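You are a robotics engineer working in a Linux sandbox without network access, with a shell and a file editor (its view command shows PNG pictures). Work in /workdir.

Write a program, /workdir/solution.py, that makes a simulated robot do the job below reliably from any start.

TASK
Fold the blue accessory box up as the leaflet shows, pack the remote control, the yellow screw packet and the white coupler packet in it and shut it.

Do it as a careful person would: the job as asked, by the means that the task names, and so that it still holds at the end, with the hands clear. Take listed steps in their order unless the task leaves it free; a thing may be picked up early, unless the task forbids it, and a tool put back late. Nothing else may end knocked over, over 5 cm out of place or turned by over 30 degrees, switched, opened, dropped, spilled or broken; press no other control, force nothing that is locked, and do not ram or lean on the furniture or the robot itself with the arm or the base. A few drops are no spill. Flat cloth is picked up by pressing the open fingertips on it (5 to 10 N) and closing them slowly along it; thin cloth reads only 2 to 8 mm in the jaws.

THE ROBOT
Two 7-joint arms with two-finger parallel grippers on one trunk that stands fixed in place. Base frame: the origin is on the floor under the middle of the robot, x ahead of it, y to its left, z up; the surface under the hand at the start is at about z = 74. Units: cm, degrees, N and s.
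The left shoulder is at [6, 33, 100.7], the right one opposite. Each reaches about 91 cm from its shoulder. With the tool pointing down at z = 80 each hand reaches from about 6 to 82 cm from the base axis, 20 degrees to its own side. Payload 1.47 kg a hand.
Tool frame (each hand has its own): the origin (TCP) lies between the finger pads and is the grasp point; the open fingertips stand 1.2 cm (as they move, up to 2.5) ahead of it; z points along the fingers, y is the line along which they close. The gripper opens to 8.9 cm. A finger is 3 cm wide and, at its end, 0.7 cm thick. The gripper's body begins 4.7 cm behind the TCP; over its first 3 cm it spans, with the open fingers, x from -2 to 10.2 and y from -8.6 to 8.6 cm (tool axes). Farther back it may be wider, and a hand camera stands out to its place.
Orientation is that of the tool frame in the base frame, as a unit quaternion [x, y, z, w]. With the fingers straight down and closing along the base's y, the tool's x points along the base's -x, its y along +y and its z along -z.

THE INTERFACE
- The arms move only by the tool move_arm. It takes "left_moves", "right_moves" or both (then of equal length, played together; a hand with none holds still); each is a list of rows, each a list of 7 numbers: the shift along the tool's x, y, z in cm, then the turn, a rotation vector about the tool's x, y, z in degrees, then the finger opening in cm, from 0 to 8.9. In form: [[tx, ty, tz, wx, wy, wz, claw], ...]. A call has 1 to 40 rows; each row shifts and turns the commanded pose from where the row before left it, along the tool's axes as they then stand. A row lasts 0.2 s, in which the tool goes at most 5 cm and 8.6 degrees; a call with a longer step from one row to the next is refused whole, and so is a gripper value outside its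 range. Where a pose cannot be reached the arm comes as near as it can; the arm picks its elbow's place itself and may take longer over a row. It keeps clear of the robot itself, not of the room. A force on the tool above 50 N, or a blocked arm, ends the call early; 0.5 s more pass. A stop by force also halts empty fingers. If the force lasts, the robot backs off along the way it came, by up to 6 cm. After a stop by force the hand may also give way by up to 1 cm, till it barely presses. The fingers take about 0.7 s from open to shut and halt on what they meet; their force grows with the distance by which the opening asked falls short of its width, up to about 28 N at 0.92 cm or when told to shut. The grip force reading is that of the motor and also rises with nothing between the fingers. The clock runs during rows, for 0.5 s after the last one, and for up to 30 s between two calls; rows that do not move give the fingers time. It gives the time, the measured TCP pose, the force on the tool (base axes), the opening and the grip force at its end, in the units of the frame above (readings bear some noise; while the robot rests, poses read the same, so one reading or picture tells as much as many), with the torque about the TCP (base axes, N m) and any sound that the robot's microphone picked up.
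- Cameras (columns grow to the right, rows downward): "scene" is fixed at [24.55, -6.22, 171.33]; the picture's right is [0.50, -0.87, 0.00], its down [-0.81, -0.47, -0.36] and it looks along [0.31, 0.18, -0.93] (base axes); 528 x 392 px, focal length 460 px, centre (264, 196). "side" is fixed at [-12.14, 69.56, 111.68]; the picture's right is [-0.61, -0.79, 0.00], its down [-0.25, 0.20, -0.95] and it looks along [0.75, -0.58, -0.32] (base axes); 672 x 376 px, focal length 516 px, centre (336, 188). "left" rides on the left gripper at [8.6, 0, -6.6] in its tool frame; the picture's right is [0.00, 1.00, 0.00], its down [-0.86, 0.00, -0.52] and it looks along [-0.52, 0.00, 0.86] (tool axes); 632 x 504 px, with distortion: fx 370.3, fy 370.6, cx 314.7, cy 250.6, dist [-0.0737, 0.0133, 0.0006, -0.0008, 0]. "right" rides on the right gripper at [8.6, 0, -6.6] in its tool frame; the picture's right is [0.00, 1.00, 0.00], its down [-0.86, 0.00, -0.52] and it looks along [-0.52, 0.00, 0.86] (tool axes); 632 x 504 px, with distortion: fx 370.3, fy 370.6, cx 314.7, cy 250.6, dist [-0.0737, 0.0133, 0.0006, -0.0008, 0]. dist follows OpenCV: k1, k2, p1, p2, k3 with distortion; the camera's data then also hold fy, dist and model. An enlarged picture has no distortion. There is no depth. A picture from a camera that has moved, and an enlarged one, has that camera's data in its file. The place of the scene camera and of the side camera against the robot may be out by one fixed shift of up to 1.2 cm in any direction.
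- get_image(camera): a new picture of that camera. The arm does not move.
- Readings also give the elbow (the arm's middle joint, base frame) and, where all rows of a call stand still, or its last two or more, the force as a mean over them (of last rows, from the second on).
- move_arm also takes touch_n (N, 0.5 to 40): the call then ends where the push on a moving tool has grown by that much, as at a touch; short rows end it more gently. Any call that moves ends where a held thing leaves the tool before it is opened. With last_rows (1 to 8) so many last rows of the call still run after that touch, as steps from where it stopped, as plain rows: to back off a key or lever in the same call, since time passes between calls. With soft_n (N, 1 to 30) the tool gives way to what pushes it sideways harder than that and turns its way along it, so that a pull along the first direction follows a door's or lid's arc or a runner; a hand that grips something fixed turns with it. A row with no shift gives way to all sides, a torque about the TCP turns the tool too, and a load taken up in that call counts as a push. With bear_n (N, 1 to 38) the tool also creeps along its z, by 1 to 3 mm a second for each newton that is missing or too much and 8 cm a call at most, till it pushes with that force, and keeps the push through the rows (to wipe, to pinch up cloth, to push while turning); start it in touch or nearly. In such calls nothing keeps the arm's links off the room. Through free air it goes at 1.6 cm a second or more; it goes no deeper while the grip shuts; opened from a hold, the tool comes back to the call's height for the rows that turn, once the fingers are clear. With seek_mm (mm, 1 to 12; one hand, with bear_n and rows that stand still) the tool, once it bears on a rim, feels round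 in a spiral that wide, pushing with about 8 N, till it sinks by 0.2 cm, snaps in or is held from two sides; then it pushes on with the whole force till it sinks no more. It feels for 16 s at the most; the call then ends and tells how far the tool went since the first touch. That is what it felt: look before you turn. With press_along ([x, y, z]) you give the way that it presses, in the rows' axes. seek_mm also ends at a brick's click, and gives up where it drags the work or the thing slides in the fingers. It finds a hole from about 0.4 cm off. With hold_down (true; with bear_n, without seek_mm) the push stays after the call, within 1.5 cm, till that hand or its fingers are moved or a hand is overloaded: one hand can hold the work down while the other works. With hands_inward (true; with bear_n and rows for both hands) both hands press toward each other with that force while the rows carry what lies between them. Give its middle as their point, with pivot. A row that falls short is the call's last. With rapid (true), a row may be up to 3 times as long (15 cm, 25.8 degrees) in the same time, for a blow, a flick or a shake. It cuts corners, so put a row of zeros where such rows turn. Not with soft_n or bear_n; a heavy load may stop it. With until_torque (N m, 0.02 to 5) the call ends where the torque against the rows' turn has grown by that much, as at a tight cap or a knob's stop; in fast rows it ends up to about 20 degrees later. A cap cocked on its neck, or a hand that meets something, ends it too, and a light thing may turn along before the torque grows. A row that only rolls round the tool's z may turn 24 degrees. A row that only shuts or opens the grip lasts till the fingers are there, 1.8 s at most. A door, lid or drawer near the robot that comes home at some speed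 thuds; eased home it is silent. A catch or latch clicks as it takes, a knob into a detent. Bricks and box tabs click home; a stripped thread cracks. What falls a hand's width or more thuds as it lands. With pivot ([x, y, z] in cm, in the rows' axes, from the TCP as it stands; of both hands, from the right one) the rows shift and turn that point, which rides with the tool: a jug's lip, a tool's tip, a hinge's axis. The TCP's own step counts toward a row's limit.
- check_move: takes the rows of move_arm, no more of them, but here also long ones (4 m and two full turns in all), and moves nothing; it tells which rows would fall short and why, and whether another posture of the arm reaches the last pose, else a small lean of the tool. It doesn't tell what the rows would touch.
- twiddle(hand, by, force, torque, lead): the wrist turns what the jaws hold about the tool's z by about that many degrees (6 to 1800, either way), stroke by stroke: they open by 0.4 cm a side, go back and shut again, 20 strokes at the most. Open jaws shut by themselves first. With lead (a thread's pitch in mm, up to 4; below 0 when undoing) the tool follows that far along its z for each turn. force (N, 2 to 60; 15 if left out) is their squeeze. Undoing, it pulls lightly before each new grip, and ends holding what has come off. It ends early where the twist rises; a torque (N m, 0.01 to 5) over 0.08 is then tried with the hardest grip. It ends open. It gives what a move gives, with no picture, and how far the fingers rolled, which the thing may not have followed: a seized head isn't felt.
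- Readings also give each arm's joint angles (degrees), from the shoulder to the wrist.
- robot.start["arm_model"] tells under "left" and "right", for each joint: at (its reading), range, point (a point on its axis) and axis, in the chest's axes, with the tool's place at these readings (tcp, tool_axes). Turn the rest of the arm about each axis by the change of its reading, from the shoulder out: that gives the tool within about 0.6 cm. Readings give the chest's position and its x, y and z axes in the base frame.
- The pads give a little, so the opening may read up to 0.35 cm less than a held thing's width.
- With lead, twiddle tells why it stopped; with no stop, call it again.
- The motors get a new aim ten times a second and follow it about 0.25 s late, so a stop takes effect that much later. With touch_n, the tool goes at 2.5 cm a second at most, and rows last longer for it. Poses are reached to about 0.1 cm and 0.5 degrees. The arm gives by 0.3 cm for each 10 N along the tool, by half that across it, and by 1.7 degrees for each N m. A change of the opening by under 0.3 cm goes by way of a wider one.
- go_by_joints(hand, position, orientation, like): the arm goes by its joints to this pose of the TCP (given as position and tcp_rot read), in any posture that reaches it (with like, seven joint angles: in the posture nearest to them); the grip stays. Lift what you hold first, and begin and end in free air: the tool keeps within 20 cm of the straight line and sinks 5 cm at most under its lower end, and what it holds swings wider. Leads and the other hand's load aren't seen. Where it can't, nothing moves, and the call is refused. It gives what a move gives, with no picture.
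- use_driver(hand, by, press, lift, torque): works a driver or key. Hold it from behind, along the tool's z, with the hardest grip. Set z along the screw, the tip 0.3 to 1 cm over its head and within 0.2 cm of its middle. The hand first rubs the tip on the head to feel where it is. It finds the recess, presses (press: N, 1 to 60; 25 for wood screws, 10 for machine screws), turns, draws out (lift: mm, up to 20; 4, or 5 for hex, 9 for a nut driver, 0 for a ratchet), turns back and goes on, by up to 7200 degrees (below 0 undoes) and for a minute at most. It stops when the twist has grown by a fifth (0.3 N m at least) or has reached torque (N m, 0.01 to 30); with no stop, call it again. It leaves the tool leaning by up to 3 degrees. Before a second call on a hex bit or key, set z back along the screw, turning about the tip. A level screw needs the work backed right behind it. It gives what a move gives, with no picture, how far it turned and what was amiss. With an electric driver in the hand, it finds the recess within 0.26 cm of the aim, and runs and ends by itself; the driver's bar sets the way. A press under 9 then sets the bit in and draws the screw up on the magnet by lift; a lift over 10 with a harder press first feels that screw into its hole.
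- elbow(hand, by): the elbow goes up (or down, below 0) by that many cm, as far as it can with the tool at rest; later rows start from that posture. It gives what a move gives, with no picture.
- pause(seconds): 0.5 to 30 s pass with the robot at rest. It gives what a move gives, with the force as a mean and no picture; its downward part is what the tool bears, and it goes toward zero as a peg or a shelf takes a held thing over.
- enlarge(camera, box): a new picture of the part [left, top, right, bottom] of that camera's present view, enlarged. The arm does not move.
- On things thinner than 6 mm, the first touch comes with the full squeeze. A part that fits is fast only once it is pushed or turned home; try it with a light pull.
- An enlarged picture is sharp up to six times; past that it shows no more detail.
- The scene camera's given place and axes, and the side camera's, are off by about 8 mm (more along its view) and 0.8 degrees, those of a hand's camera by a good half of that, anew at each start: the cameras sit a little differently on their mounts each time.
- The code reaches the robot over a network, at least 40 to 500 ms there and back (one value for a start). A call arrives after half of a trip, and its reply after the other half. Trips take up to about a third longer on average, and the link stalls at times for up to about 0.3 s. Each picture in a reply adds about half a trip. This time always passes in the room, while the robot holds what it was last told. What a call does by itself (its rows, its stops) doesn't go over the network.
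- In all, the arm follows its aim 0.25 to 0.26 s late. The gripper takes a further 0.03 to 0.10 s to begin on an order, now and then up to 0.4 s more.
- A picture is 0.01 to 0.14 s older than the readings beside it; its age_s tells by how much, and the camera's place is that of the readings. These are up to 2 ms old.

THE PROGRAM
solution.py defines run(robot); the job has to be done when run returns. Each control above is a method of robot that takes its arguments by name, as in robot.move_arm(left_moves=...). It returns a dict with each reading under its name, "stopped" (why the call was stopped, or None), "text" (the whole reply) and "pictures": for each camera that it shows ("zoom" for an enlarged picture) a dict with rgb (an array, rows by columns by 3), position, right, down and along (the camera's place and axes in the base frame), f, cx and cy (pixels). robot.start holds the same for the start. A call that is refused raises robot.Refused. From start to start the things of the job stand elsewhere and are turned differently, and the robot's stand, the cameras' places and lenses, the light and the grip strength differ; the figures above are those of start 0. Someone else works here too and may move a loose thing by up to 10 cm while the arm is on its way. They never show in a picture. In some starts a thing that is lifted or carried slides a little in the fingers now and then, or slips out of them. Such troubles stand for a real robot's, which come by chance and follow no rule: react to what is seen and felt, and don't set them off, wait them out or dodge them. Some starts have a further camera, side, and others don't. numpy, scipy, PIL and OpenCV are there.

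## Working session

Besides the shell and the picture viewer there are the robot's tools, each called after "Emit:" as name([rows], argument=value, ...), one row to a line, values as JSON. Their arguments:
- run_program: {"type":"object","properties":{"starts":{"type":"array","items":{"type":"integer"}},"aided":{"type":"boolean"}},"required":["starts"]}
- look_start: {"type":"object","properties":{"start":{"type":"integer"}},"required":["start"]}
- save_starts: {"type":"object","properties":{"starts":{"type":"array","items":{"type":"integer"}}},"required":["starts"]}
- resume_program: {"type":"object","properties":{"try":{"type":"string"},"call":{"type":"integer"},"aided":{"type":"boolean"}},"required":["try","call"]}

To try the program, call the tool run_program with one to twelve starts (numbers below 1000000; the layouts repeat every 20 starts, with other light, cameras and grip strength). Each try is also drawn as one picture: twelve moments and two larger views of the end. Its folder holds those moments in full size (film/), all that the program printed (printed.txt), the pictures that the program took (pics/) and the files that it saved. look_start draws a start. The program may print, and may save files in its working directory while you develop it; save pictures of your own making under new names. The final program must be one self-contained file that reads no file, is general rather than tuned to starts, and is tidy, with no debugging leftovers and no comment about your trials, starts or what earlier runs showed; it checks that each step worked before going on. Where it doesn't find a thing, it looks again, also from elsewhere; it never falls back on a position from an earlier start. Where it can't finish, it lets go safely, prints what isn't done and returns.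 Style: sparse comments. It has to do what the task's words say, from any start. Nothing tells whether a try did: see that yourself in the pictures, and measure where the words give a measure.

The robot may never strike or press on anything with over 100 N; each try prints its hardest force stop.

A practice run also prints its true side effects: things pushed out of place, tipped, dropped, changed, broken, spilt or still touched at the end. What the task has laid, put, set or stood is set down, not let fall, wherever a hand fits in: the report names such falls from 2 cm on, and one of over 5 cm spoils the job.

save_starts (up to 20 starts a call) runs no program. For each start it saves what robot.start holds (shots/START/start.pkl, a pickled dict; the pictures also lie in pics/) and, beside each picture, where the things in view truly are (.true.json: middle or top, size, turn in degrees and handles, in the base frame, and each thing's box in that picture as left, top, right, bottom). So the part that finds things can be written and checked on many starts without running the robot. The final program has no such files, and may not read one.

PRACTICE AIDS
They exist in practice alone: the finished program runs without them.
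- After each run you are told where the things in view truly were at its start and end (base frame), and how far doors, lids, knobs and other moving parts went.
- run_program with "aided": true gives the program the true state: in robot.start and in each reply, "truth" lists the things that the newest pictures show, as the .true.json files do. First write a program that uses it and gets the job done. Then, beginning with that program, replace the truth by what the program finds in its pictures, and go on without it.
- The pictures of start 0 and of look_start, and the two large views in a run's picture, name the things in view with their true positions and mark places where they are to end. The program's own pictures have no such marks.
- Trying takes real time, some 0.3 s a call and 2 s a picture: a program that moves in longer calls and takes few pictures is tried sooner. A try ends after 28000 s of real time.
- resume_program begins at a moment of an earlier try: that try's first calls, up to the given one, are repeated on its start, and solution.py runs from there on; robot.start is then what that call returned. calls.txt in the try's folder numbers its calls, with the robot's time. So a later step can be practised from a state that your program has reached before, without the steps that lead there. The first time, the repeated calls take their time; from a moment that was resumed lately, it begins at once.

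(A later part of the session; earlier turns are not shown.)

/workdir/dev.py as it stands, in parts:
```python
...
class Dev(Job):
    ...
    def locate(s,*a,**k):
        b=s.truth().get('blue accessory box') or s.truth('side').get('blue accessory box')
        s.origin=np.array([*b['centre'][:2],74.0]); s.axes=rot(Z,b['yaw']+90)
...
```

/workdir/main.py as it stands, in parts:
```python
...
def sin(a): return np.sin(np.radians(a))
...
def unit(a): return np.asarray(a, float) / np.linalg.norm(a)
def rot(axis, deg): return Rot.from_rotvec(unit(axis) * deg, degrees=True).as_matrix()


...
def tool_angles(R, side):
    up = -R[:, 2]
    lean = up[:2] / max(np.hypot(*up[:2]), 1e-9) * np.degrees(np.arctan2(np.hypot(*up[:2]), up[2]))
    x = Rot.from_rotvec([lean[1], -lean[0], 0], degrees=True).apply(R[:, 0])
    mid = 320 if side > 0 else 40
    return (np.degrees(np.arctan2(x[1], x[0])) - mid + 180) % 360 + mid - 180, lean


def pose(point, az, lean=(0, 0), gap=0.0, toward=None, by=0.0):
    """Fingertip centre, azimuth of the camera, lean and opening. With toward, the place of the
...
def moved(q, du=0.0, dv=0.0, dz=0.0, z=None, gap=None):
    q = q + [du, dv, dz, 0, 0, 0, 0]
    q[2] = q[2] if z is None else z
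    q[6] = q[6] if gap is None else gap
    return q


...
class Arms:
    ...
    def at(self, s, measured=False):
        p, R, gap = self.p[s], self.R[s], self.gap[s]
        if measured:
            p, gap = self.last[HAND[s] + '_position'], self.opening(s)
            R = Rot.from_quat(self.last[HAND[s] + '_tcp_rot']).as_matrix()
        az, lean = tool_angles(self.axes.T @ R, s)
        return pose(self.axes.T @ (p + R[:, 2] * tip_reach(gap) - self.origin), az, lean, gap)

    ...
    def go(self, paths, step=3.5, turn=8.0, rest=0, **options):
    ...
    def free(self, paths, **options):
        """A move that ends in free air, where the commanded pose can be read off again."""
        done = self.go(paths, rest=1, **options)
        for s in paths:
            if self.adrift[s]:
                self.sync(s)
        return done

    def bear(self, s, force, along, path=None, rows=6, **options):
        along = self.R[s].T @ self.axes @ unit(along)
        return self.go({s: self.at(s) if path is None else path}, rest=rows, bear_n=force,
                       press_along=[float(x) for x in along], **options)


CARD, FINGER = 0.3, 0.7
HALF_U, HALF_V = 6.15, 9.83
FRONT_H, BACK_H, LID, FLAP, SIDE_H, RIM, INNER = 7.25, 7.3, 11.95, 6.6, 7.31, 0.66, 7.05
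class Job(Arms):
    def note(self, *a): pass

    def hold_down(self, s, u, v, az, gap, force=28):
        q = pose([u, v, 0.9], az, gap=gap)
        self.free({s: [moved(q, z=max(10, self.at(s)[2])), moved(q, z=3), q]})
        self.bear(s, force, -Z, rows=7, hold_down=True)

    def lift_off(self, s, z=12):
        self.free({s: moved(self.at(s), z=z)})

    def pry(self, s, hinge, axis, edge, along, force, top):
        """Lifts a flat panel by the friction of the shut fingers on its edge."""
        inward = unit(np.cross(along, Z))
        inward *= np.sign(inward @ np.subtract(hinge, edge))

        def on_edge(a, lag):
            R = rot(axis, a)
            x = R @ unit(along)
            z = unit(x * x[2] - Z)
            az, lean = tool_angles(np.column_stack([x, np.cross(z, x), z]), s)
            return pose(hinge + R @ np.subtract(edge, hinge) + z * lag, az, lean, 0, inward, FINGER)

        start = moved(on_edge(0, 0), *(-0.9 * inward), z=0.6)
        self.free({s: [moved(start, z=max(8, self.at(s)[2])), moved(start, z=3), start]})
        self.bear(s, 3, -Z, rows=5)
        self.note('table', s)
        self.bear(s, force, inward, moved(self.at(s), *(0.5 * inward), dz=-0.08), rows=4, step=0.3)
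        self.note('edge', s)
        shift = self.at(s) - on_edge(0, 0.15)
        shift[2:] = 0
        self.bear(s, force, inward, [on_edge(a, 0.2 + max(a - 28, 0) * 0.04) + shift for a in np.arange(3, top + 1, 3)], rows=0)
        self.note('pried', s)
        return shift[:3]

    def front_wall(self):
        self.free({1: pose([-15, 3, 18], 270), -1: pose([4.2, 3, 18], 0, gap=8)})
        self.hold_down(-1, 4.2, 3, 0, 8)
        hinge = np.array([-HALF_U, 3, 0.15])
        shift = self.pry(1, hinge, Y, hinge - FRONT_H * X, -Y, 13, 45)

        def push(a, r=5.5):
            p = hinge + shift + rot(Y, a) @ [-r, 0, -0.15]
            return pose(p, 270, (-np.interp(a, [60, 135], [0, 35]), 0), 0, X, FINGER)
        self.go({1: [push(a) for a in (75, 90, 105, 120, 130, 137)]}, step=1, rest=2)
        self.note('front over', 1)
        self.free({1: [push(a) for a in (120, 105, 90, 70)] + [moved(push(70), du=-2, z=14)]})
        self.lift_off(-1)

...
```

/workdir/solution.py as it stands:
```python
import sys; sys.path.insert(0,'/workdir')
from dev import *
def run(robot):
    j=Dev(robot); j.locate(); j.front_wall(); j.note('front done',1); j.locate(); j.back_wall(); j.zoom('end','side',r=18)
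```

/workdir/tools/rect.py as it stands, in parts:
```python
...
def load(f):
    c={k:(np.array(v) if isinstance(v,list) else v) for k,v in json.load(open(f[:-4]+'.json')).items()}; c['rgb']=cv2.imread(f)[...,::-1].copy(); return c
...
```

Emit:
run_program(starts=[0], aided=true)

```text
start 0: the program crashed; ended at 14 s after 7 calls; force stops 0; side effects: accessory box is still touched; picture: runs/013_start0/film.png
truly, at the start (base frame, cm): blue accessory box middle [38.7, 15.6, 74.1], turned -89.0 degrees; remote control middle [59.8, -2.4, 75.8], turned -82.0 degrees; blue accessory box inside top [39.1, 15.6, 74.3], turned -89.0 degrees; yellow screw packet middle [60.9, -9.7, 75.8], turned -82.0 degrees; white coupler packet middle [62.0, -17.1, 75.8], turned -82.0 degrees; blue accessory box left outer wall middle [38.4, 29.1, 74.1], turned to 0.0 degrees (shut 90.0, open 0.0); blue accessory box back wall middle [48.5, 15.8, 74.1], turned to -0.0 degrees (shut 90.0, open 0.0); blue accessory box left back ear middle [48.1, 28.1, 74.1], turned to 0.0 degrees (shut 90.0, open 0.0); blue accessory box left wall top middle [38.3, 33.1, 74.1], turned to 0.0 degrees (shut 90.0, open 0.0); blue accessory box front wall middle [28.9, 15.4, 74.1], turned to 0.0 degrees (shut 90.0, open 0.0); blue accessory box left front ear middle [28.7, 27.7, 74.1], turned to -0.0 degrees (shut 90.0, open 0.0); blue accessory box left inner wall middle [38.2, 37.0, 74.1], turned to 0.0 degrees (shut 90.0, open 0.0); blue accessory box lid middle [58.1, 16.0, 74.1], turned to -0.0 degrees (shut 90.0, open 0.0); blue accessory box right inner wall middle [39.1, -5.8, 74.1], turned to 0.0 degrees (shut 90.0, open 0.0); blue accessory box left lid wing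 middle [57.9, 27.5, 74.1], turned to 0.0 degrees (shut 90.0, open 0.0); red t-shirt middle [37.0, -37.0, 77.3]
truly, at the end (base frame, cm): blue accessory box middle [38.7, 15.7, 74.1], turned -89.0 degrees; remote control middle [59.8, -2.4, 75.8], turned -82.0 degrees; blue accessory box inside top [39.1, 15.7, 74.3], turned -89.0 degrees; yellow screw packet middle [60.9, -9.7, 75.8], turned -82.0 degrees; white coupler packet middle [62.0, -17.1, 75.8], turned -82.0 degrees; blue accessory box front wall middle [29.0, 15.5, 74.2], turned to 0.0 degrees (shut 90.0, open 0.0); blue accessory box back wall middle [48.6, 15.9, 74.1], turned to 0.0 degrees (shut 90.0, open 0.0); blue accessory box left back ear middle [48.2, 28.1, 74.1], turned to 0.0 degrees (shut 90.0, open 0.0); blue accessory box left front ear middle [28.8, 27.8, 74.2], turned to 0.0 degrees (shut 90.0, open 0.0); blue accessory box left outer wall middle [38.5, 29.2, 74.1], turned to 0.0 degrees (shut 90.0, open 0.0); blue accessory box left wall top middle [38.4, 33.2, 74.2], turned to -0.0 degrees (shut 90.0, open 0.0); blue accessory box lid middle [58.2, 16.1, 74.2], turned to -0.0 degrees (shut 90.0, open 0.0); blue accessory box right front ear middle [29.3, 3.3, 74.2], turned to -0.0 degrees (shut 90.0, open 0.0); blue accessory box right back ear middle [48.6, 3.6, 74.1], turned to 0.0 degrees (shut 90.0, open 0.0); blue accessory box right outer wall middle [39.0, 2.2, 74.1], turned to 0.0 degrees (shut 90.0, open 0.0); blue accessory box left lid wing middle [58.0, 27.5, 74.2], turned to 0.0 degrees (shut 90.0, open 0.0)
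truly, parts that move: blue accessory box left outer wall turns from 90 (shut) to 0 (open) degrees: 0 at the start, 0 to 0 on the way, 0 at the end; blue accessory box back wall turns from 90 (shut) to 0 (open) degrees: -0 at the start, -0 to -0 on the way, 0 at the end; blue accessory box left back ear turns from 90 (shut) to 0 (open) degrees: 0 at the start, 0 to 0 on the way, 0 at the end; blue accessory box left wall top turns from 90 (shut) to 0 (open) degrees: 0 at the start, 0 to 0 on the way, -0 at the end; blue accessory box front wall turns from 90 (shut) to 0 (open) degrees: 0 at the start, 0 to 0 on the way, 0 at the end; blue accessory box left front ear turns from 90 (shut) to 0 (open) degrees: -0 at the start, -0 to -0 on the way, 0 at the end; blue accessory box left inner wall turns from 90 (shut) to 0 (open) degrees: 0 at the start, 0 to 0 on the way, -0 at the end; blue accessory box lid turns from 90 (shut) to 0 (open) degrees: -0 at the start, -0 to -0 on the way, -0 at the end
[6] table: l[-14.87   2.91   0.04] F[-0.  -0.1  0.1] g0.0  box[0.  0.1 0.1] y0 t0
Traceback (most recent call last):
  File "solution.py", line 4, in run
    j=Dev(robot); j.locate(); j.front_wall(); j.note('front done',1); j.locate(); j.back_wall(); j.zoom('end','side',r=18)
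                              ~~~~~~~~~~~~^^
  File "/workdir/main.py", line 183, in front_wall
    shift = self.pry(1, hinge, Y, hinge - FRONT_H * X, -Y, 13, 45)
  File "/workdir/main.py", line 171, in pry
    self.bear(s, force, inward, moved(self.at(s), *(0.5 * inward), dz=-0.08), rows=4, step=0.3)
                                ~~~~~^^^^^^^^^^^^^^^^^^^^^^^^^^^^^^^^^^^^^^^
TypeError: moved() got multiple values for argument 'dz'
```

```bash
cd /workdir && python3 - <<'E'
s=open('main.py').read()
s=s.replace("moved(self.at(s), *(0.5 * inward), dz=-0.08)","moved(self.at(s), *(0.5 * inward - 0.08 * Z))")
s=s.replace("*(-0.9 * inward), z=0.6)","*(-0.9 * inward), z=0.45)").replace("self.bear(s, 3, -Z, rows=5)","self.bear(s, 4, -Z, rows=8)")
open('main.py','w').write(s)
E
cat > tools/fake.py <<'E'
# dry run of solution.py on an ideal robot: catches crashes and over-long rows
import sys,pickle,runpy,copy,numpy as np
from scipy.spatial.transform import Rotation as Rot
class Refused(Exception): pass
class Fake:
    Refused=Refused
    def __init__(s,n):
        import json
        s.start=pickle.load(open(f'/workdir/shots/{n}/start.pkl','rb')); s.s=dict(s.start); s.s['text']=''; s.s['stopped']=None
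        t=json.load(open(f'/workdir/shots/{n}/pics/000_scene.true.json')); s.s['truth']=t if isinstance(t,list) else t['things']; s.t=0
    def move_arm(s,left_moves=None,right_moves=None,**k):
        s.s=dict(s.s)
        for h,rows in(('left',left_moves),('right',right_moves)):
            if not rows: continue
            p=np.array(s.s[h+'_position'],float); R=Rot.from_quat(s.s[h+'_tcp_rot'])
            assert len(rows)<=40
            for r in rows:
                assert np.linalg.norm(r[:3])<=5 and np.linalg.norm(r[3:6])<=8.6 and 0<=r[6]<=8.9,(h,r)
                p=p+R.apply(r[:3]); R=R*Rot.from_rotvec(r[3:6],degrees=True)
            s.s[h+'_position']=p; s.s[h+'_tcp_rot']=R.as_quat(); s.s[h+'_finger_gap']=rows[-1][6]
        s.t+=0.5+0.2*len(left_moves or right_moves)
        return s.s
    def get_image(s,camera): return s.s
    def pause(s,seconds): return s.s
    def enlarge(s,camera,box): return dict(pictures=dict(zoom=dict(rgb=np.zeros((4,4,3),np.uint8))))
if __name__=='__main__':
    import os,io,contextlib; os.chdir('/tmp'); f=Fake(int(sys.argv[1]) if len(sys.argv)>1 else 0)
    with contextlib.redirect_stdout(io.StringIO()): runpy.run_path('/workdir/solution.py')['run'](f)
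    print('dry ok',round(f.t))
E
python3 tools/fake.py
```

```text
dry ok 64
```

Emit:
run_program(starts=[0], aided=true)

```text
start 0: the program ran to its end; ended at 68 s after 41 calls; force stops 1, the hardest at 50 N; side effects: accessory box right inner is still touched; picture: runs/014_start0/film.png
truly, at the start (base frame, cm): blue accessory box middle [38.7, 15.6, 74.1], turned -89.0 degrees; remote control middle [59.8, -2.4, 75.8], turned -82.0 degrees; blue accessory box inside top [39.1, 15.6, 74.3], turned -89.0 degrees; yellow screw packet middle [60.9, -9.7, 75.8], turned -82.0 degrees; white coupler packet middle [62.0, -17.1, 75.8], turned -82.0 degrees; blue accessory box left outer wall middle [38.4, 29.1, 74.1], turned to 0.0 degrees (shut 90.0, open 0.0); blue accessory box back wall middle [48.5, 15.8, 74.1], turned to -0.0 degrees (shut 90.0, open 0.0); blue accessory box left back ear middle [48.1, 28.1, 74.1], turned to 0.0 degrees (shut 90.0, open 0.0); blue accessory box left wall top middle [38.3, 33.1, 74.1], turned to 0.0 degrees (shut 90.0, open 0.0); blue accessory box front wall middle [28.9, 15.4, 74.1], turned to 0.0 degrees (shut 90.0, open 0.0); blue accessory box left front ear middle [28.7, 27.7, 74.1], turned to -0.0 degrees (shut 90.0, open 0.0); blue accessory box left inner wall middle [38.2, 37.0, 74.1], turned to 0.0 degrees (shut 90.0, open 0.0); blue accessory box lid middle [58.1, 16.0, 74.1], turned to -0.0 degrees (shut 90.0, open 0.0); blue accessory box right inner wall middle [39.1, -5.8, 74.1], turned to 0.0 degrees (shut 90.0, open 0.0); blue accessory box left lid wing middle [57.9, 27.5, 74.1], turned to 0.0 degrees (shut 90.0, open 0.0); red t-shirt middle [37.0, -37.0, 77.3]
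truly, at the end (base frame, cm): blue accessory box middle [39.1, 16.0, 74.2], turned -89.0 degrees; remote control middle [59.8, -2.4, 75.8], turned -82.0 degrees; blue accessory box inside top [39.5, 16.0, 74.3], turned -89.0 degrees; yellow screw packet middle [60.9, -9.7, 75.8], turned -82.0 degrees; white coupler packet middle [62.0, -17.1, 75.8], turned -82.0 degrees; blue accessory box right inner wall middle [39.4, -5.4, 74.1], turned to 0.5 degrees (shut 90.0, open 0.0); blue accessory box right wall top middle [39.3, -1.5, 74.1], turned to -0.4 degrees (shut 90.0, open 0.0); blue accessory box right outer wall middle [39.3, 2.5, 74.2], turned to -0.0 degrees (shut 90.0, open 0.0); blue accessory box right back ear middle [48.9, 3.9, 74.2], turned to 0.0 degrees (shut 90.0, open 0.0); blue accessory box right front ear middle [29.6, 3.6, 74.2], turned to 0.0 degrees (shut 90.0, open 0.0); goods board middle [59.9, -9.8, 74.5], turned -82.0 degrees; blue accessory box right lid wing middle [58.7, 4.8, 74.2], turned to -0.1 degrees (shut 90.0, open 0.0); blue accessory box left back ear middle [48.6, 28.4, 74.2], turned to 0.0 degrees (shut 90.0, open 0.0); blue accessory box left inner wall middle [38.8, 37.4, 74.2], turned to -0.0 degrees (shut 90.0, open 0.0); blue accessory box left lid wing middle [58.4, 27.7, 74.2], turned to 0.3 degrees (shut 90.0, open 0.0); blue accessory box back wall middle [48.9, 16.1, 74.2], turned to -0.0 degrees (shut 90.0, open 0.0)
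truly, parts that move: blue accessory box left outer wall turns from 90 (shut) to 0 (open) degrees: 0 at the start, 0 to 0.1 on the way, 0 at the end; blue accessory box back wall turns from 90 (shut) to 0 (open) degrees: -0 at the start, -0 to -0 on the way, -0 at the end; blue accessory box left back ear turns from 90 (shut) to 0 (open) degrees: 0 at the start, 0 to 0 on the way, 0 at the end; blue accessory box left wall top turns from 90 (shut) to 0 (open) degrees: 0 at the start, 0 to 0 on the way, -0 at the end; blue accessory box front wall turns from 90 (shut) to 0 (open) degrees: 0 at the start, 0 to 0.1 on the way, 0.1 at the end; blue accessory box left front ear turns from 90 (shut) to 0 (open) degrees: -0 at the start, -0 to -0 on the way, 0 at the end; blue accessory box left inner wall turns from 90 (shut) to 0 (open) degrees: 0 at the start, 0 to 0 on the way, -0 at the end; blue accessory box lid turns from 90 (shut) to 0 (open) degrees: -0 at the start, -0 to 0.2 on the way, 0.2 at the end
[6] table: l[-14.86   2.87  -0.02] F[-0.3  0.6  3. ] g0.0  box[0.  0.1 0.1] y0 t0
   >> 8 stopped in row 3 (left hand): the force on the tool passed its limit at 50 N (the readings are from after the stop); the commanded pose is now the measured one
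[8] edge: l[-13.95   2.89   0.02] F[0.7 0.3 0.3] g0.0  box[0.2 0.2 0.1] y0 t0
   >> 10 left hand out of reach, approached as far as the arm can: row 7 (row 7: the arm would meet the robot's body; short by 0.2 cm and 0.0 degrees)
[10] pried: l[-10.25   2.92   2.38] F[-0.7 -0.4 -0.5] g0.0  box[0.2 0.2 0.1] y0 t0
[12] front over: l[-2.7   2.81  3.55] F[-0.   0.2 -0.2] g0.0  box[0.2 0.2 0.1] y0 t0
   >> 14 left hand out of reach, approached as far as the arm can: row 6 (row 6: the arm would meet the other arm; short by 1.4 cm and 0.0 degrees)
[15] front done: l[-9.12  2.82  6.74] F[-0.3  0.1  0.2] g0.0  box[0.2 0.2 0.1] y0 t0
[22] table: l[25.38 11.66 -0.  ] F[-1.1  0.2  3.3] g0.0  box[0.1 0.1 0.1] y0 t0
[24] edge: l[24.68 11.41  0.02] F[3.6 0.9 2.6] g0.0  box[0.1 0.1 0.1] y0 t0
[26] pried: l[18.39 10.77 11.46] F[-0.7  0.5 -1. ] g0.0  box[0.1 0.1 0.1] y0 t0
[28] back 75: l[11.06 11.33 15.49] F[ 0.1 -0.4 -0.7] g0.0  box[0.1 0.2 0.1] y0 t0
   >> 31 stopped in row 2 (right hand): the held thing left the tool; the commanded pose is now the measured one
[31] back rest: l[23.74 11.13  8.05] F[ 1.1 -0.8  0.6] g0.0  box[0.1 0.2 0.1] y0 t0
[36] back over: l[-5.41 11.28 10.49] F[-0.4  0.1 -0.2] g0.0  box[ 0.1 -0.   0.2] y0 t0
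[38] back done: l[12.95 25.37 14.95] F[-0.2 -0.7 -0.3] g0.0  box[ 0.1 -0.   0.2] y0 t0
```

View /workdir/runs/014_start0/film.png

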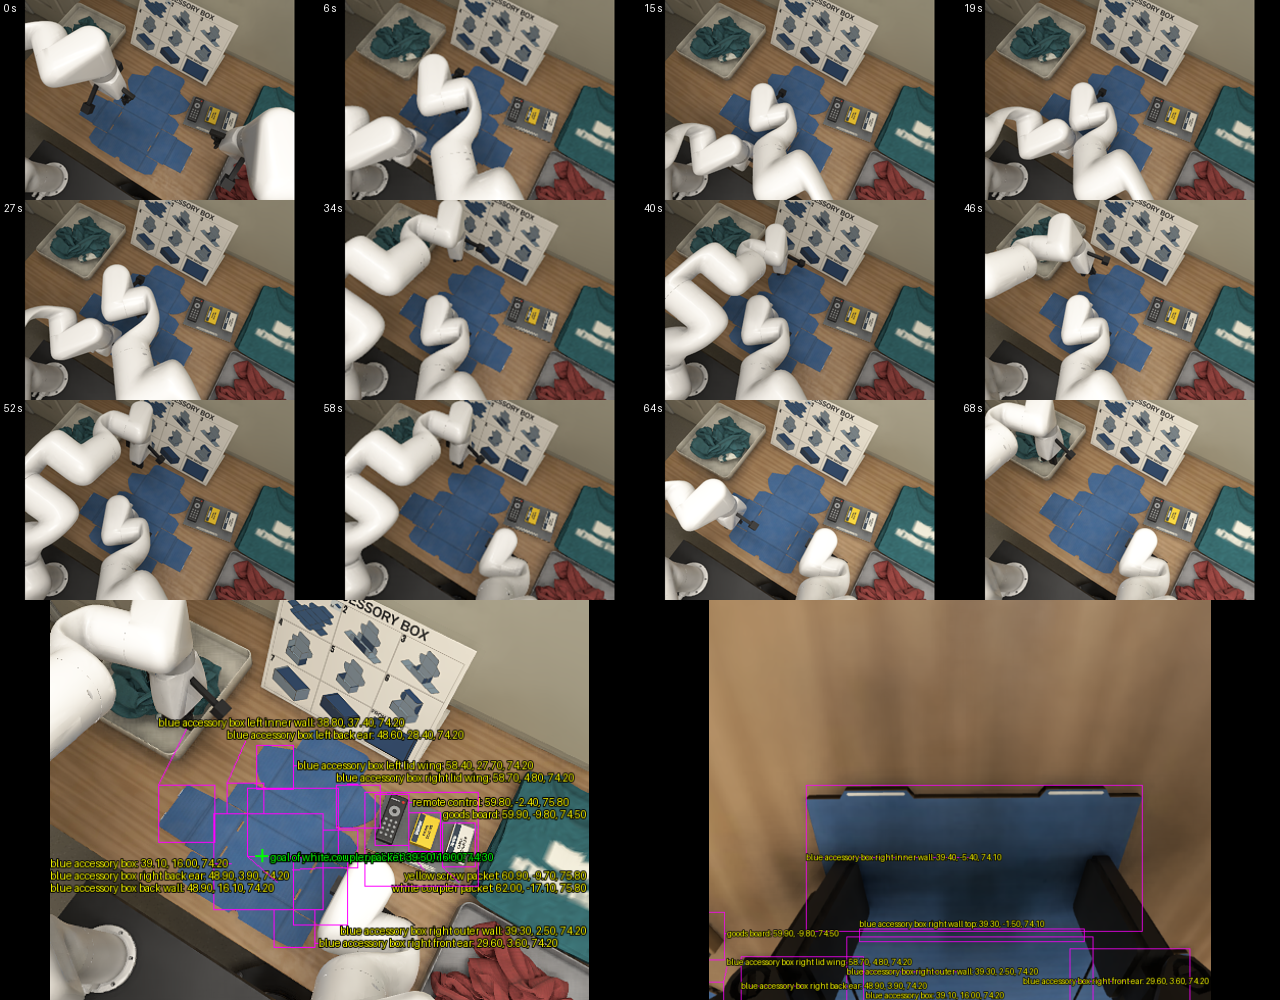

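```bash
cd /workdir && python3 - <<'E'
import pickle,json,numpy as np
s=pickle.load(open('shots/0/start.pkl','rb'))
print([k for k in s])
for h in('left','right'):
    m=s['arm_model'][h]
    for k,v in m.items():
        if isinstance(v,list) and isinstance(v[0],dict):
            for j in v: print(h,j)
        else: print(h,k,v)
for n in range(20):
    s=pickle.load(open(f'shots/{n}/start.pkl','rb'))
    T={}
    import glob
    for f in glob.glob(f'shots/{n}/pics/*.true.json'):
        t=json.load(open(f)); t=t if isinstance(t,list) else t['things']
        for x in t: T[x['name']]=x
    b=T['blue accessory box']; o=np.array(b['centre'][:2]); y=b['yaw']+90; c,si=np.cos(np.radians(y)),np.sin(np.radians(y)); B=np.array([[c,-si],[si,c]])
    def it(k):
        if k not in T: return '-'
        return f"{T[k]['centre'][:2]}"
    g=T.get('remote control',{})
    print(n,o,y,'rem',it('remote control'),g.get('yaw'),'yel',it('yellow screw packet'),'wht',it('white coupler packet'),'side' in s['pictures'],s['chest position'])
E
```

```text
['stopped', 'text', 't', 'left_position', 'left_tcp_rot', 'left_ft_force', 'left_moment', 'left_finger_gap', 'left_finger_force', 'left_joint angles', 'left_elbow', 'right_position', 'right_tcp_rot', 'right_ft_force', 'right_moment', 'right_finger_gap', 'right_finger_force', 'right_joint angles', 'right_elbow', 'chest position', 'chest axes', 'pictures', 'arm_model']
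left at [70.77, -30.12, -41.39, 124.27, -19.7, 79.87, -142.92]
left range [[-175.0, 175.0], [-116.0, 118.0], [-175.0, 175.0], [-3.0, 181.0], [-175.0, 175.0], [-95.0, 178.0], [-175.0, 175.0]]
left point [[6.0, 33.0, 0.0], [6.0, 33.0, 0.0], [1.16, 46.88, 25.34], [5.56, 44.81, 27.32], [35.06, 25.8, 28.48], [35.06, 25.8, 28.48], [41.13, 21.22, 18.78]]
left axis [[0.0, 0.0, -1.0], [0.9442, 0.3293, 0.0], [0.1653, -0.4739, -0.865], [0.5201, 0.787, -0.3318], [-0.7856, 0.5932, 0.1759], [0.6026, 0.798, 0.0], [0.0, -0.0001, 1.0]]
left slides [False, False, False, False, False, False, False]
left tcp [41.13, 21.22, 3.8]
left tool_axes [[-1.0, -0.0003, 0.0], [-0.0003, 1.0, 0.0001], [0.0, 0.0001, -1.0]]
right at [65.57, -20.76, -35.94, 116.43, -12.17, 80.84, -146.62]
right range [[-175.0, 175.0], [-116.0, 118.0], [-175.0, 175.0], [-3.0, 181.0], [-175.0, 175.0], [-95.0, 178.0], [-175.0, 175.0]]
right point [[6.0, -33.0, 0.0], [6.0, -33.0, 0.0], [1.7, -42.46, 27.4], [6.15, -40.11, 28.9], [36.29, -22.19, 30.93], [36.29, -22.19, 30.93], [42.63, -18.01, 21.23]]
right axis [[0.0, 0.0, 1.0], [-0.9105, 0.4135, 0.0], [-0.1466, -0.3227, 0.9351], [-0.5102, 0.8345, 0.2081], [0.8241, 0.5436, -0.1592], [-0.5506, 0.8348, 0.0], [0.0001, 0.0, -1.0]]
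right slides [False, False, False, False, False, False, False]
right tcp [42.63, -18.01, 6.25]
right tool_axes [[-1.0, -0.0004, -0.0001], [-0.0004, 1.0, 0.0], [0.0001, 0.0, -1.0]]
0 [38.7 15.6] 1.0 rem [59.8, -2.4] -82.0 yel [60.9, -9.7] wht [62.0, -17.1] True [-0.0, -0.0, 100.7]
1 [41.1 15.6] 5.0 rem [71.6, -8.5] -171.0 yel [64.3, -9.7] wht [56.8, -10.8] True [0.0, -0.0, 100.69]
2 [48.9  7.8] 3.0 rem [65.3, -12.4] -89.0 yel [65.4, -19.8] wht [65.5, -27.3] True [0.01, -0.02, 100.7]
3 [34.6 18.3] 16.0 rem [68.5, -3.4] 178.0 yel [61.1, -3.2] wht [53.6, -3.0] True [-0.0, 0.01, 100.7]
4 [35.6 15. ] 0.0 rem [56.0, -8.4] -90.0 yel [56.0, -15.8] wht [56.0, -23.3] True [-0.01, 0.0, 100.7]
5 [34.3 21.5] 22.0 rem [58.0, 2.5] -85.0 yel [58.7, -4.8] wht [59.3, -12.3] True [-0.02, -0.0, 100.67]
6 [47.3 22.7] 16.0 rem [73.4, 7.6] -85.0 yel [74.0, 0.2] wht [74.6, -7.2] True [0.01, -0.01, 100.71]
7 [42.  26.8] 3.0 rem [61.0, 1.6] -90.0 yel [61.0, -5.8] wht [61.0, -13.3] True [-0.01, -0.0, 100.69]
8 [48.3 26.6] -4.0 rem [66.0, 1.6] -90.0 yel [66.0, -5.8] wht [66.0, -13.3] True [-0.0, -0.0, 100.72]
9 [53.2  9.9] -3.0 rem [65.0, -19.2] -8.0 yel [72.3, -20.3] wht [79.7, -21.3] True [-0.01, -0.01, 100.7]
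10 [36.5 18.9] 10.0 rem [56.0, -3.4] -90.0 yel [56.0, -10.8] wht [56.0, -18.3] True [0.0, -0.03, 100.7]
11 [47.9 16.6] 5.0 rem [66.0, -8.4] -90.0 yel [66.0, -15.8] wht [66.0, -23.3] True [0.0, 0.01, 100.71]
12 [46.1 20.2] -14.0 rem [61.0, -3.4] -90.0 yel [61.0, -10.8] wht [61.0, -18.3] True [0.01, -0.0, 100.69]
13 [47.6 11.8] -9.0 rem [66.0, -13.4] -90.0 yel [66.0, -20.8] wht [66.0, -28.3] True [-0.02, 0.0, 100.68]
14 [43.1  7.4] 15.0 rem [65.6, -12.7] -92.0 yel [65.4, -20.1] wht [65.2, -27.6] True [0.01, 0.01, 100.7]
15 [42.2 22.9] -11.0 rem [58.8, -6.2] 2.0 yel [66.2, -5.9] wht [73.7, -5.6] True [-0.01, -0.0, 100.72]
16 [46.  14.9] -11.0 rem [69.0, -8.0] -88.0 yel [69.3, -15.4] wht [69.6, -22.9] True [0.0, -0.0, 100.71]
17 [40.3 14.9] 6.0 rem [56.3, -10.8] 13.0 yel [63.5, -9.2] wht [70.8, -7.5] True [0.0, -0.01, 100.7]
18 [36.8 17.4] 14.0 rem [59.8, 2.0] -93.0 yel [59.4, -5.4] wht [59.1, -12.9] True [0.0, 0.0, 100.69]
19 [44.  15.1] 13.0 rem [69.3, -9.9] -95.0 yel [68.6, -17.2] wht [67.9, -24.7] True [-0.02, 0.01, 100.69]
```

```bash
cd /workdir && python3 - <<'E'
s=open('main.py').read()
a=s.index("    def lift_off")
s=s[:a]+'''    def lift_off(self, s, z=12):
        goal = moved(self.at(s), z=z)
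        self.free({s: goal}) or self.free({s: goal})

    def pry(self, s, hinge, axis, edge, along, stages):
        """Lifts a flat panel by the friction of the shut fingers on its edge."""
        inward = unit(np.cross(along, Z))
        inward *= np.sign(inward @ np.subtract(hinge, edge))
        radius = np.linalg.norm(np.subtract(hinge, edge))

        def on_edge(a, lag):
            R = rot(axis, a)
            x = R @ unit(along)
            z = unit(x * x[2] - Z)
            az, lean = tool_angles(np.column_stack([x, np.cross(z, x), z]), s)
            return pose(hinge + R @ np.subtract(edge, hinge) + z * lag, az, lean, 0, inward, FINGER)

        start = moved(on_edge(0, 0), *(-0.9 * inward), z=0.45)
        self.free({s: [moved(start, z=max(8, self.at(s)[2])), moved(start, z=3), start]})
        self.bear(s, 4, -Z, rows=8)
        self.bear(s, 5, inward, moved(self.at(s), dz=0.02), rows=8)
        self.note('edge', s)
        a = 0
        for force, top in stages:
            shift = self.at(s) - on_edge(a, 0.15 + max(a - 25, 0) * 0.04)
            shift[2:] *= a > 0
            path = [self.at(s)] * (4 if a == 0 else 0)
            while a < top:
                a = min(top, a + np.degrees(np.interp(radius * sin(a), [0, 0.6, 2], [0.12, 0.2, 0.6]) / radius))
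                path.append(on_edge(a, 0.15 + max(a - 25, 0) * 0.04) + shift)
            self.bear(s, force, inward, path, rows=0)
            self.note('pried', s)
        return shift[:3] * [1, 1, 0]

    def front_wall(self):
        self.free({-1: pose([-15, -8, 18], -90), 1: pose([4.2, 3, 18], 360, gap=8.5)})
        self.hold_down(1, 4.2, -0.5, 360, 8.5)
        hinge = np.array([-HALF_U, -4.5, 0.15])
        shift = self.pry(-1, hinge, Y, hinge - FRONT_H * X, -Y, [(13, 45)])

        def push(a, r=5.5):
            k = np.interp(a, [45, 100], [0, 1])
            p = hinge + shift + rot(Y, a) @ [-r, -2.5 * k, -0.15]
            return pose(p, -90, (-10 * k, -20 * k), 0, X, FINGER)
        self.go({-1: [push(a) for a in (75, 90, 105, 120, 130, 137)]}, step=1, rest=2)
        self.note('front over', -1)
        self.free({-1: [push(a) for a in (120, 105, 90, 70)] + [moved(push(70), du=-2, dv=-4, z=14)]})
        self.lift_off(1)

    def back_wall(self):
        hinge = np.array([HALF_U, 11.3, 0.15])
        self.free({1: pose([24, 12, 12], 290), -1: [moved(self.at(-1), z=16), pose([-0.8, 2, 14], -90, gap=2)]})
        self.hold_down(-1, -0.8, 2, -90, 2)
        self.pry(1, hinge, -Y, [23.85, 11.3, 0.15], [0.345, -0.939, 0], [(9, 10), (5, 45)])

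        def push(a, r=16.0):
            p = hinge + rot(-Y, a) @ [r, 0, -0.15]
            return pose(p, 270, (np.interp(a, [30, 50, 90, 120], [5, 12, 12, 0]), 0), 0, -X, FINGER)
        self.go({1: [push(a) for a in (55, 65, 75)]}, step=1.5, rest=1)
        self.note('back 75', 1)
        self.free({1: [push(a) for a in (60, 45, 30)] + [moved(push(30), du=1)]})
        self.lift_off(-1)
        self.note('back rest', 1)
        self.locate()
        self.hold_down(-1, 0, -21, -90, 8.5)
        self.go({1: [push(a) for a in (30, 40, 50, 60, 75, 90, 105, 120, 130, 140)]}, step=1.5, rest=2)
        self.note('back over', 1)
        self.free({1: [push(a) for a in (125, 110, 95, 80, 68)] + [moved(push(68), dv=14)]})
        self.note('back done', 1)
'''
open('main.py','w').write(s)
E
python3 tools/fake.py
```

```text
dry ok 71
```

Emit:
run_program(starts=[0], aided=true)

```text
start 0: the program ran to its end; ended at 78 s after 42 calls; force stops 1, the hardest at 50 N; side effects: accessory box right inner is still touched; picture: runs/015_start0/film.png
truly, at the start (base frame, cm): blue accessory box middle [38.7, 15.6, 74.1], turned -89.0 degrees; remote control middle [59.8, -2.4, 75.8], turned -82.0 degrees; blue accessory box inside top [39.1, 15.6, 74.3], turned -89.0 degrees; yellow screw packet middle [60.9, -9.7, 75.8], turned -82.0 degrees; white coupler packet middle [62.0, -17.1, 75.8], turned -82.0 degrees; blue accessory box left outer wall middle [38.4, 29.1, 74.1], turned to 0.0 degrees (shut 90.0, open 0.0); blue accessory box back wall middle [48.5, 15.8, 74.1], turned to -0.0 degrees (shut 90.0, open 0.0); blue accessory box left back ear middle [48.1, 28.1, 74.1], turned to 0.0 degrees (shut 90.0, open 0.0); blue accessory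 box left wall top middle [38.3, 33.1, 74.1], turned to 0.0 degrees (shut 90.0, open 0.0); blue accessory box front wall middle [28.9, 15.4, 74.1], turned to 0.0 degrees (shut 90.0, open 0.0); blue accessory box left front ear middle [28.7, 27.7, 74.1], turned to -0.0 degrees (shut 90.0, open 0.0); blue accessory box left inner wall middle [38.2, 37.0, 74.1], turned to 0.0 degrees (shut 90.0, open 0.0); blue accessory box lid middle [58.1, 16.0, 74.1], turned to -0.0 degrees (shut 90.0, open 0.0); blue accessory box right inner wall middle [39.1, -5.8, 74.1], turned to 0.0 degrees (shut 90.0, open 0.0); blue accessory box left lid wing middle [57.9, 27.5, 74.1], turned to 0.0 degrees (shut 90.0, open 0.0); red t-shirt middle [37.0, -37.0, 77.3]
truly, at the end (base frame, cm): blue accessory box middle [39.5, 15.7, 74.2], turned -88.0 degrees; remote control middle [59.9, -2.4, 75.8], turned -82.0 degrees; blue accessory box inside top [39.9, 15.8, 74.3], turned -88.0 degrees; yellow screw packet middle [60.9, -9.7, 75.8], turned -82.0 degrees; white coupler packet middle [62.0, -17.1, 75.8], turned -82.0 degrees; blue accessory box right inner wall middle [40.4, -5.6, 74.1], turned to 0.5 degrees (shut 90.0, open 0.0); blue accessory box right wall top middle [40.2, -1.7, 74.1], turned to -0.4 degrees (shut 90.0, open 0.0); blue accessory box right outer wall middle [40.1, 2.3, 74.2], turned to -0.0 degrees (shut 90.0, open 0.0); blue accessory box right front ear middle [30.3, 3.1, 74.2], turned to 0.2 degrees (shut 90.0, open 0.0); blue accessory box right back ear middle [49.7, 3.9, 74.2], turned to 0.3 degrees (shut 90.0, open 0.0); goods board middle [59.9, -9.9, 74.5], turned -82.0 degrees; blue accessory box left back ear middle [48.7, 28.4, 74.2], turned to 0.3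 degrees (shut 90.0, open 0.0); blue accessory box right lid wing middle [59.4, 5.1, 74.2], turned to 0.2 degrees (shut 90.0, open 0.0); blue accessory box left inner wall middle [38.7, 37.1, 74.2], turned to -0.1 degrees (shut 90.0, open 0.0); blue accessory box left lid wing middle [58.5, 28.0, 74.2], turned to 0.8 degrees (shut 90.0, open 0.0); blue accessory box left wall top middle [38.8, 33.2, 74.2], turned to -0.1 degrees (shut 90.0, open 0.0)
truly, parts that move: blue accessory box left outer wall turns from 90 (shut) to 0 (open) degrees: 0 at the start, 0 to 0.2 on the way, 0.1 at the end; blue accessory box back wall turns from 90 (shut) to 0 (open) degrees: -0 at the start, -0 to 5.9 on the way, -0 at the end; blue accessory box left back ear turns from 90 (shut) to 0 (open) degrees: 0 at the start, 0 to 0.4 on the way, 0.3 at the end; blue accessory box left wall top turns from 90 (shut) to 0 (open) degrees: 0 at the start, -0.1 to 0 on the way, -0.1 at the end; blue accessory box front wall turns from 90 (shut) to 0 (open) degrees: 0 at the start, 0 to 0.1 on the way, 0.1 at the end; blue accessory box left front ear turns from 90 (shut) to 0 (open) degrees: -0 at the start, -0 to 0.3 on the way, 0.3 at the end; blue accessory box left inner wall turns from 90 (shut) to 0 (open) degrees: 0 at the start, -0.1 to 0 on the way, -0.1 at the end; blue accessory box lid turns from 90 (shut) to 0 (open) degrees: -0 at the start, -0.1 to 6.6 on the way, -0 at the end
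[7] edge: r[-14.18  -4.21   0.  ] F[-1.3 -0.1  2.3] g0.0  box[0.  0.  0.1] y0 t0
   >> 9 stopped in row 6 (left hand): the force on the tool passed its limit at 50 N (the readings are from after the stop); the commanded pose is now the measured one
[9] pried: r[-13.47  -4.42   0.02] F[0.  0.3 0.3] g0.0  box[ 0.7 -0.1  0.1] y1 t0
[11] front over: r[-3.03 -6.71  3.93] F[ 0.5  0.  -0. ] g0.0  box[ 0.7 -0.1  0.1] y1 t0
[14] front done: l[ 4.72 -0.47 11.99] F[ 0.6 -0.3 -0.6] g8.5  box[ 0.7 -0.1  0.1] y1 t0
[22] edge: l[24.57 11.47  0.02] F[3.  0.9 2. ] g0.0  box[0.1 0.2 0.1] y0 t0
[24] pried: l[24.22 11.54  3.04] F[8.1 2.2 0.9] g0.0 bw=6 l=7 box[0.1 0.2 0.1] y0 t0
[26] pried: l[16.86 10.48 11.64] F[0.  1.  0.8] g0.0  box[0.1 0.2 0.1] y0 t0
[28] back 75: l[11.13 11.23 15.35] F[ 0.3 -0.1  0. ] g0.0  box[0.1 0.2 0.1] y0 t0
   >> 31 stopped in row 2 (right hand): the held thing left the tool; the commanded pose is now the measured one
[32] back rest: l[21.74 11.35  7.83] F[0.2 0.5 0.6] g0.0  box[0.1 0.2 0.2] y0 t0
[37] back over: l[-5.39 11.36 10.59] F[-0.   0.  -0.1] g0.0  box[0.  0.  0.2] y0 t0
[39] back done: l[12.86 25.27 14.83] F[-0.  -0.7  0.3] g0.0  box[0.  0.  0.2] y0 t0
```

```bash
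cd /workdir && python3 - <<'E'
s=open('main.py').read()
s=s.replace("def pry(self, s, hinge, axis, edge, along, stages):","def pry(self, s, hinge, axis, edge, along, force, squeeze):")
a=s.index("        self.bear(s, 5, inward"); b=s.index("    def front_wall")
s=s[:a]+'''        self.go({s: moved(self.at(s), *(2 * inward + 0.02 * Z))}, step=0.1, touch_n=3.5)
        self.note('edge', s, False)
        shift = (self.at(s) - on_edge(0, 0.15))[:3] * [1, 1, 0]
        preload = (force + self.force(s) @ inward) / STIFF
        path, a = [moved(self.at(s), *(preload * inward))] * 2, 0
        while a < 45:
            a += np.degrees(np.interp(radius * sin(a), [0, 1, 3], [0.25, 0.5, 0.8]) / radius)
            deeper = preload + np.interp(a, [0, 15, 30, 45], [0, squeeze, 1.3 * squeeze, 0.8])
            path.append(moved(on_edge(a, 0.15), *(shift + deeper * inward)))
        self.go({s: path})
        self.note('pried', s)
        return shift

'''+s[b:]
s=s.replace("[(13, 45)]","13, 0.15").replace("[(9, 10), (5, 45)]","9, 0.2").replace("CARD, FINGER = 0.3, 0.7","CARD, FINGER, STIFF = 0.3, 0.7, 50").replace("force=28","force=25")
open('main.py','w').write(s)
E
python3 tools/fake.py
```

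```text
dry ok 72
```

Emit:
run_program(starts=[0], aided=true)

```text
start 0: the program ran to its end; ended at 74 s after 39 calls; force stops 0; side effects: accessory box right inner is still touched; picture: runs/016_start0/film.png
truly, at the start (base frame, cm): blue accessory box middle [38.7, 15.6, 74.1], turned -89.0 degrees; remote control middle [59.8, -2.4, 75.8], turned -82.0 degrees; blue accessory box inside top [39.1, 15.6, 74.3], turned -89.0 degrees; yellow screw packet middle [60.9, -9.7, 75.8], turned -82.0 degrees; white coupler packet middle [62.0, -17.1, 75.8], turned -82.0 degrees; blue accessory box left outer wall middle [38.4, 29.1, 74.1], turned to 0.0 degrees (shut 90.0, open 0.0); blue accessory box back wall middle [48.5, 15.8, 74.1], turned to -0.0 degrees (shut 90.0, open 0.0); blue accessory box left back ear middle [48.1, 28.1, 74.1], turned to 0.0 degrees (shut 90.0, open 0.0); blue accessory box left wall top middle [38.3, 33.1, 74.1], turned to 0.0 degrees (shut 90.0, open 0.0); blue accessory box front wall middle [28.9, 15.4, 74.1], turned to 0.0 degrees (shut 90.0, open 0.0); blue accessory box left front ear middle [28.7, 27.7, 74.1], turned to -0.0 degrees (shut 90.0, open 0.0); blue accessory box left inner wall middle [38.2, 37.0, 74.1], turned to 0.0 degrees (shut 90.0, open 0.0); blue accessory box lid middle [58.1, 16.0, 74.1], turned to -0.0 degrees (shut 90.0, open 0.0); blue accessory box right inner wall middle [39.1, -5.8, 74.1], turned to 0.0 degrees (shut 90.0, open 0.0); blue accessory box left lid wing middle [57.9, 27.5, 74.1], turned to 0.0 degrees (shut 90.0, open 0.0); red t-shirt middle [37.0, -37.0, 77.3]
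truly, at the end (base frame, cm): blue accessory box middle [38.9, 15.8, 74.2], turned -89.0 degrees; remote control middle [59.8, -2.4, 75.8], turned -82.0 degrees; blue accessory box inside top [39.3, 15.8, 74.3], turned -89.0 degrees; yellow screw packet middle [60.9, -9.7, 75.8], turned -82.0 degrees; white coupler packet middle [62.0, -17.1, 75.8], turned -82.0 degrees; blue accessory box right inner wall middle [39.3, -5.7, 74.1], turned to 0.4 degrees (shut 90.0, open 0.0); blue accessory box right wall top middle [39.2, -1.7, 74.1], turned to -0.3 degrees (shut 90.0, open 0.0); blue accessory box right outer wall middle [39.2, 2.3, 74.1], turned to -0.0 degrees (shut 90.0, open 0.0); blue accessory box right front ear middle [29.5, 3.3, 74.2], turned to 0.0 degrees (shut 90.0, open 0.0); blue accessory box right back ear middle [48.8, 3.7, 74.2], turned to 0.0 degrees (shut 90.0, open 0.0); goods board middle [59.9, -9.9, 74.5], turned -82.0 degrees; blue accessory box left back ear middle [48.3, 28.2, 74.2], turned to 0.0 degrees (shut 90.0, open 0.0); blue accessory box right lid wing middle [58.6, 4.7, 74.2], turned to 0.0 degrees (shut 90.0, open 0.0); blue accessory box left inner wall middle [38.4, 37.2, 74.2], turned to -0.0 degrees (shut 90.0, open 0.0); blue accessory box left lid wing middle [58.1, 27.6, 74.2], turned to 0.0 degrees (shut 90.0, open 0.0); blue accessory box left wall top middle [38.5, 33.2, 74.2], turned to -0.0 degrees (shut 90.0, open 0.0)
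truly, parts that move: blue accessory box left outer wall turns from 90 (shut) to 0 (open) degrees: 0 at the start, 0 to 0.2 on the way, 0.1 at the end; blue accessory box back wall turns from 90 (shut) to 0 (open) degrees: -0 at the start, -0 to -0 on the way, -0 at the end; blue accessory box left back ear turns from 90 (shut) to 0 (open) degrees: 0 at the start, 0 to 0 on the way, 0 at the end; blue accessory box left wall top turns from 90 (shut) to 0 (open) degrees: 0 at the start, 0 to 0 on the way, -0 at the end; blue accessory box front wall turns from 90 (shut) to 0 (open) degrees: 0 at the start, 0 to 0.1 on the way, 0.1 at the end; blue accessory box left front ear turns from 90 (shut) to 0 (open) degrees: -0 at the start, -0 to -0 on the way, 0 at the end; blue accessory box left inner wall turns from 90 (shut) to 0 (open) degrees: 0 at the start, 0 to 0 on the way, -0 at the end; blue accessory box lid turns from 90 (shut) to 0 (open) degrees: -0 at the start, -0 to -0 on the way, -0 at the end
   >> 7 stopped in row 5 (right hand): the force on the tool changed by as much as was asked; the commanded pose now lies on the row's line, as far along as the tool got
[7] edge: r[-14.94  -4.28   0.01] F[1.3 0.2 2.4] g0.0 
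[8] pried: r[-11.54  -4.28   4.96] F[ 0.3  0.4 -0.9] g0.0  box[0.  0.  0.1] y0 t0
[10] front over: r[-3.72 -6.69  3.79] F[ 0.4 -0.2  0.3] g0.0  box[ 0.1 -0.   0.1] y0 t0
   >> 13 stopped in row 3 (left hand): the held thing left the tool; the commanded pose is now the measured one
[14] front done: l[ 4.08 -0.52 11.82] F[-0.2  0.1 -0.3] g8.5  box[ 0.1 -0.   0.1] y0 t0
   >> 22 stopped in row 7 (left hand): the force on the tool changed by as much as was asked; the commanded pose now lies on the row's line, as far along as the tool got
[22] edge: l[24.91 11.84  0.02] F[-1.3 -0.8  1.9] g0.0 
[23] pried: l[18.51 11.41 12.96] F[-0.6  0.1  0.2] g0.0  box[0.1 0.1 0.1] y0 t0
[25] back 75: l[11.24 11.34 15.35] F[ 0.1  0.3 -0.2] g0.0  box[0.1 0.2 0.1] y0 t0
   >> 28 stopped in row 3 (right hand): the held thing left the tool; the commanded pose is now the measured one
[29] back rest: l[21.92 11.37  7.66] F[0.1 0.5 0.8] g0.0  box[0.1 0.1 0.1] y0 t0
[34] back over: l[-5.33 11.41 10.54] F[ 0.2  0.  -0.2] g0.0  box[0.  0.1 0.2] y0 t0
[36] back done: l[13.1  25.61 14.72] F[-0.3  0.4  0.3] g0.0  box[0.  0.1 0.2] y0 t0
```

```bash
cd /workdir && python3 - <<'E'
s=open('main.py').read()
a=s.index("        self.go({s: moved(self.at(s), *(2 * inward"); b=s.index("        path, a = [")
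s=s[:a]+'''        for _ in range(10):
            self.go({s: moved(self.at(s), *(0.22 * inward))}, rest=2)
            push = -self.force(s) @ inward - 0.5 * self.force(s)[2]
            self.note('edge', s, False)
            if push > 3.5:
                break
        shift = (self.at(s) - on_edge(0, 0.15))[:3] * [1, 1, 0]
        preload = (force - push) / STIFF
'''+s[b:]
s=s.replace("*(-0.9 * inward), z=0.45)","*(-0.7 * inward), z=0.45)")
open('main.py','w').write(s)
E
python3 tools/fake.py
```

```text
dry ok 85
```

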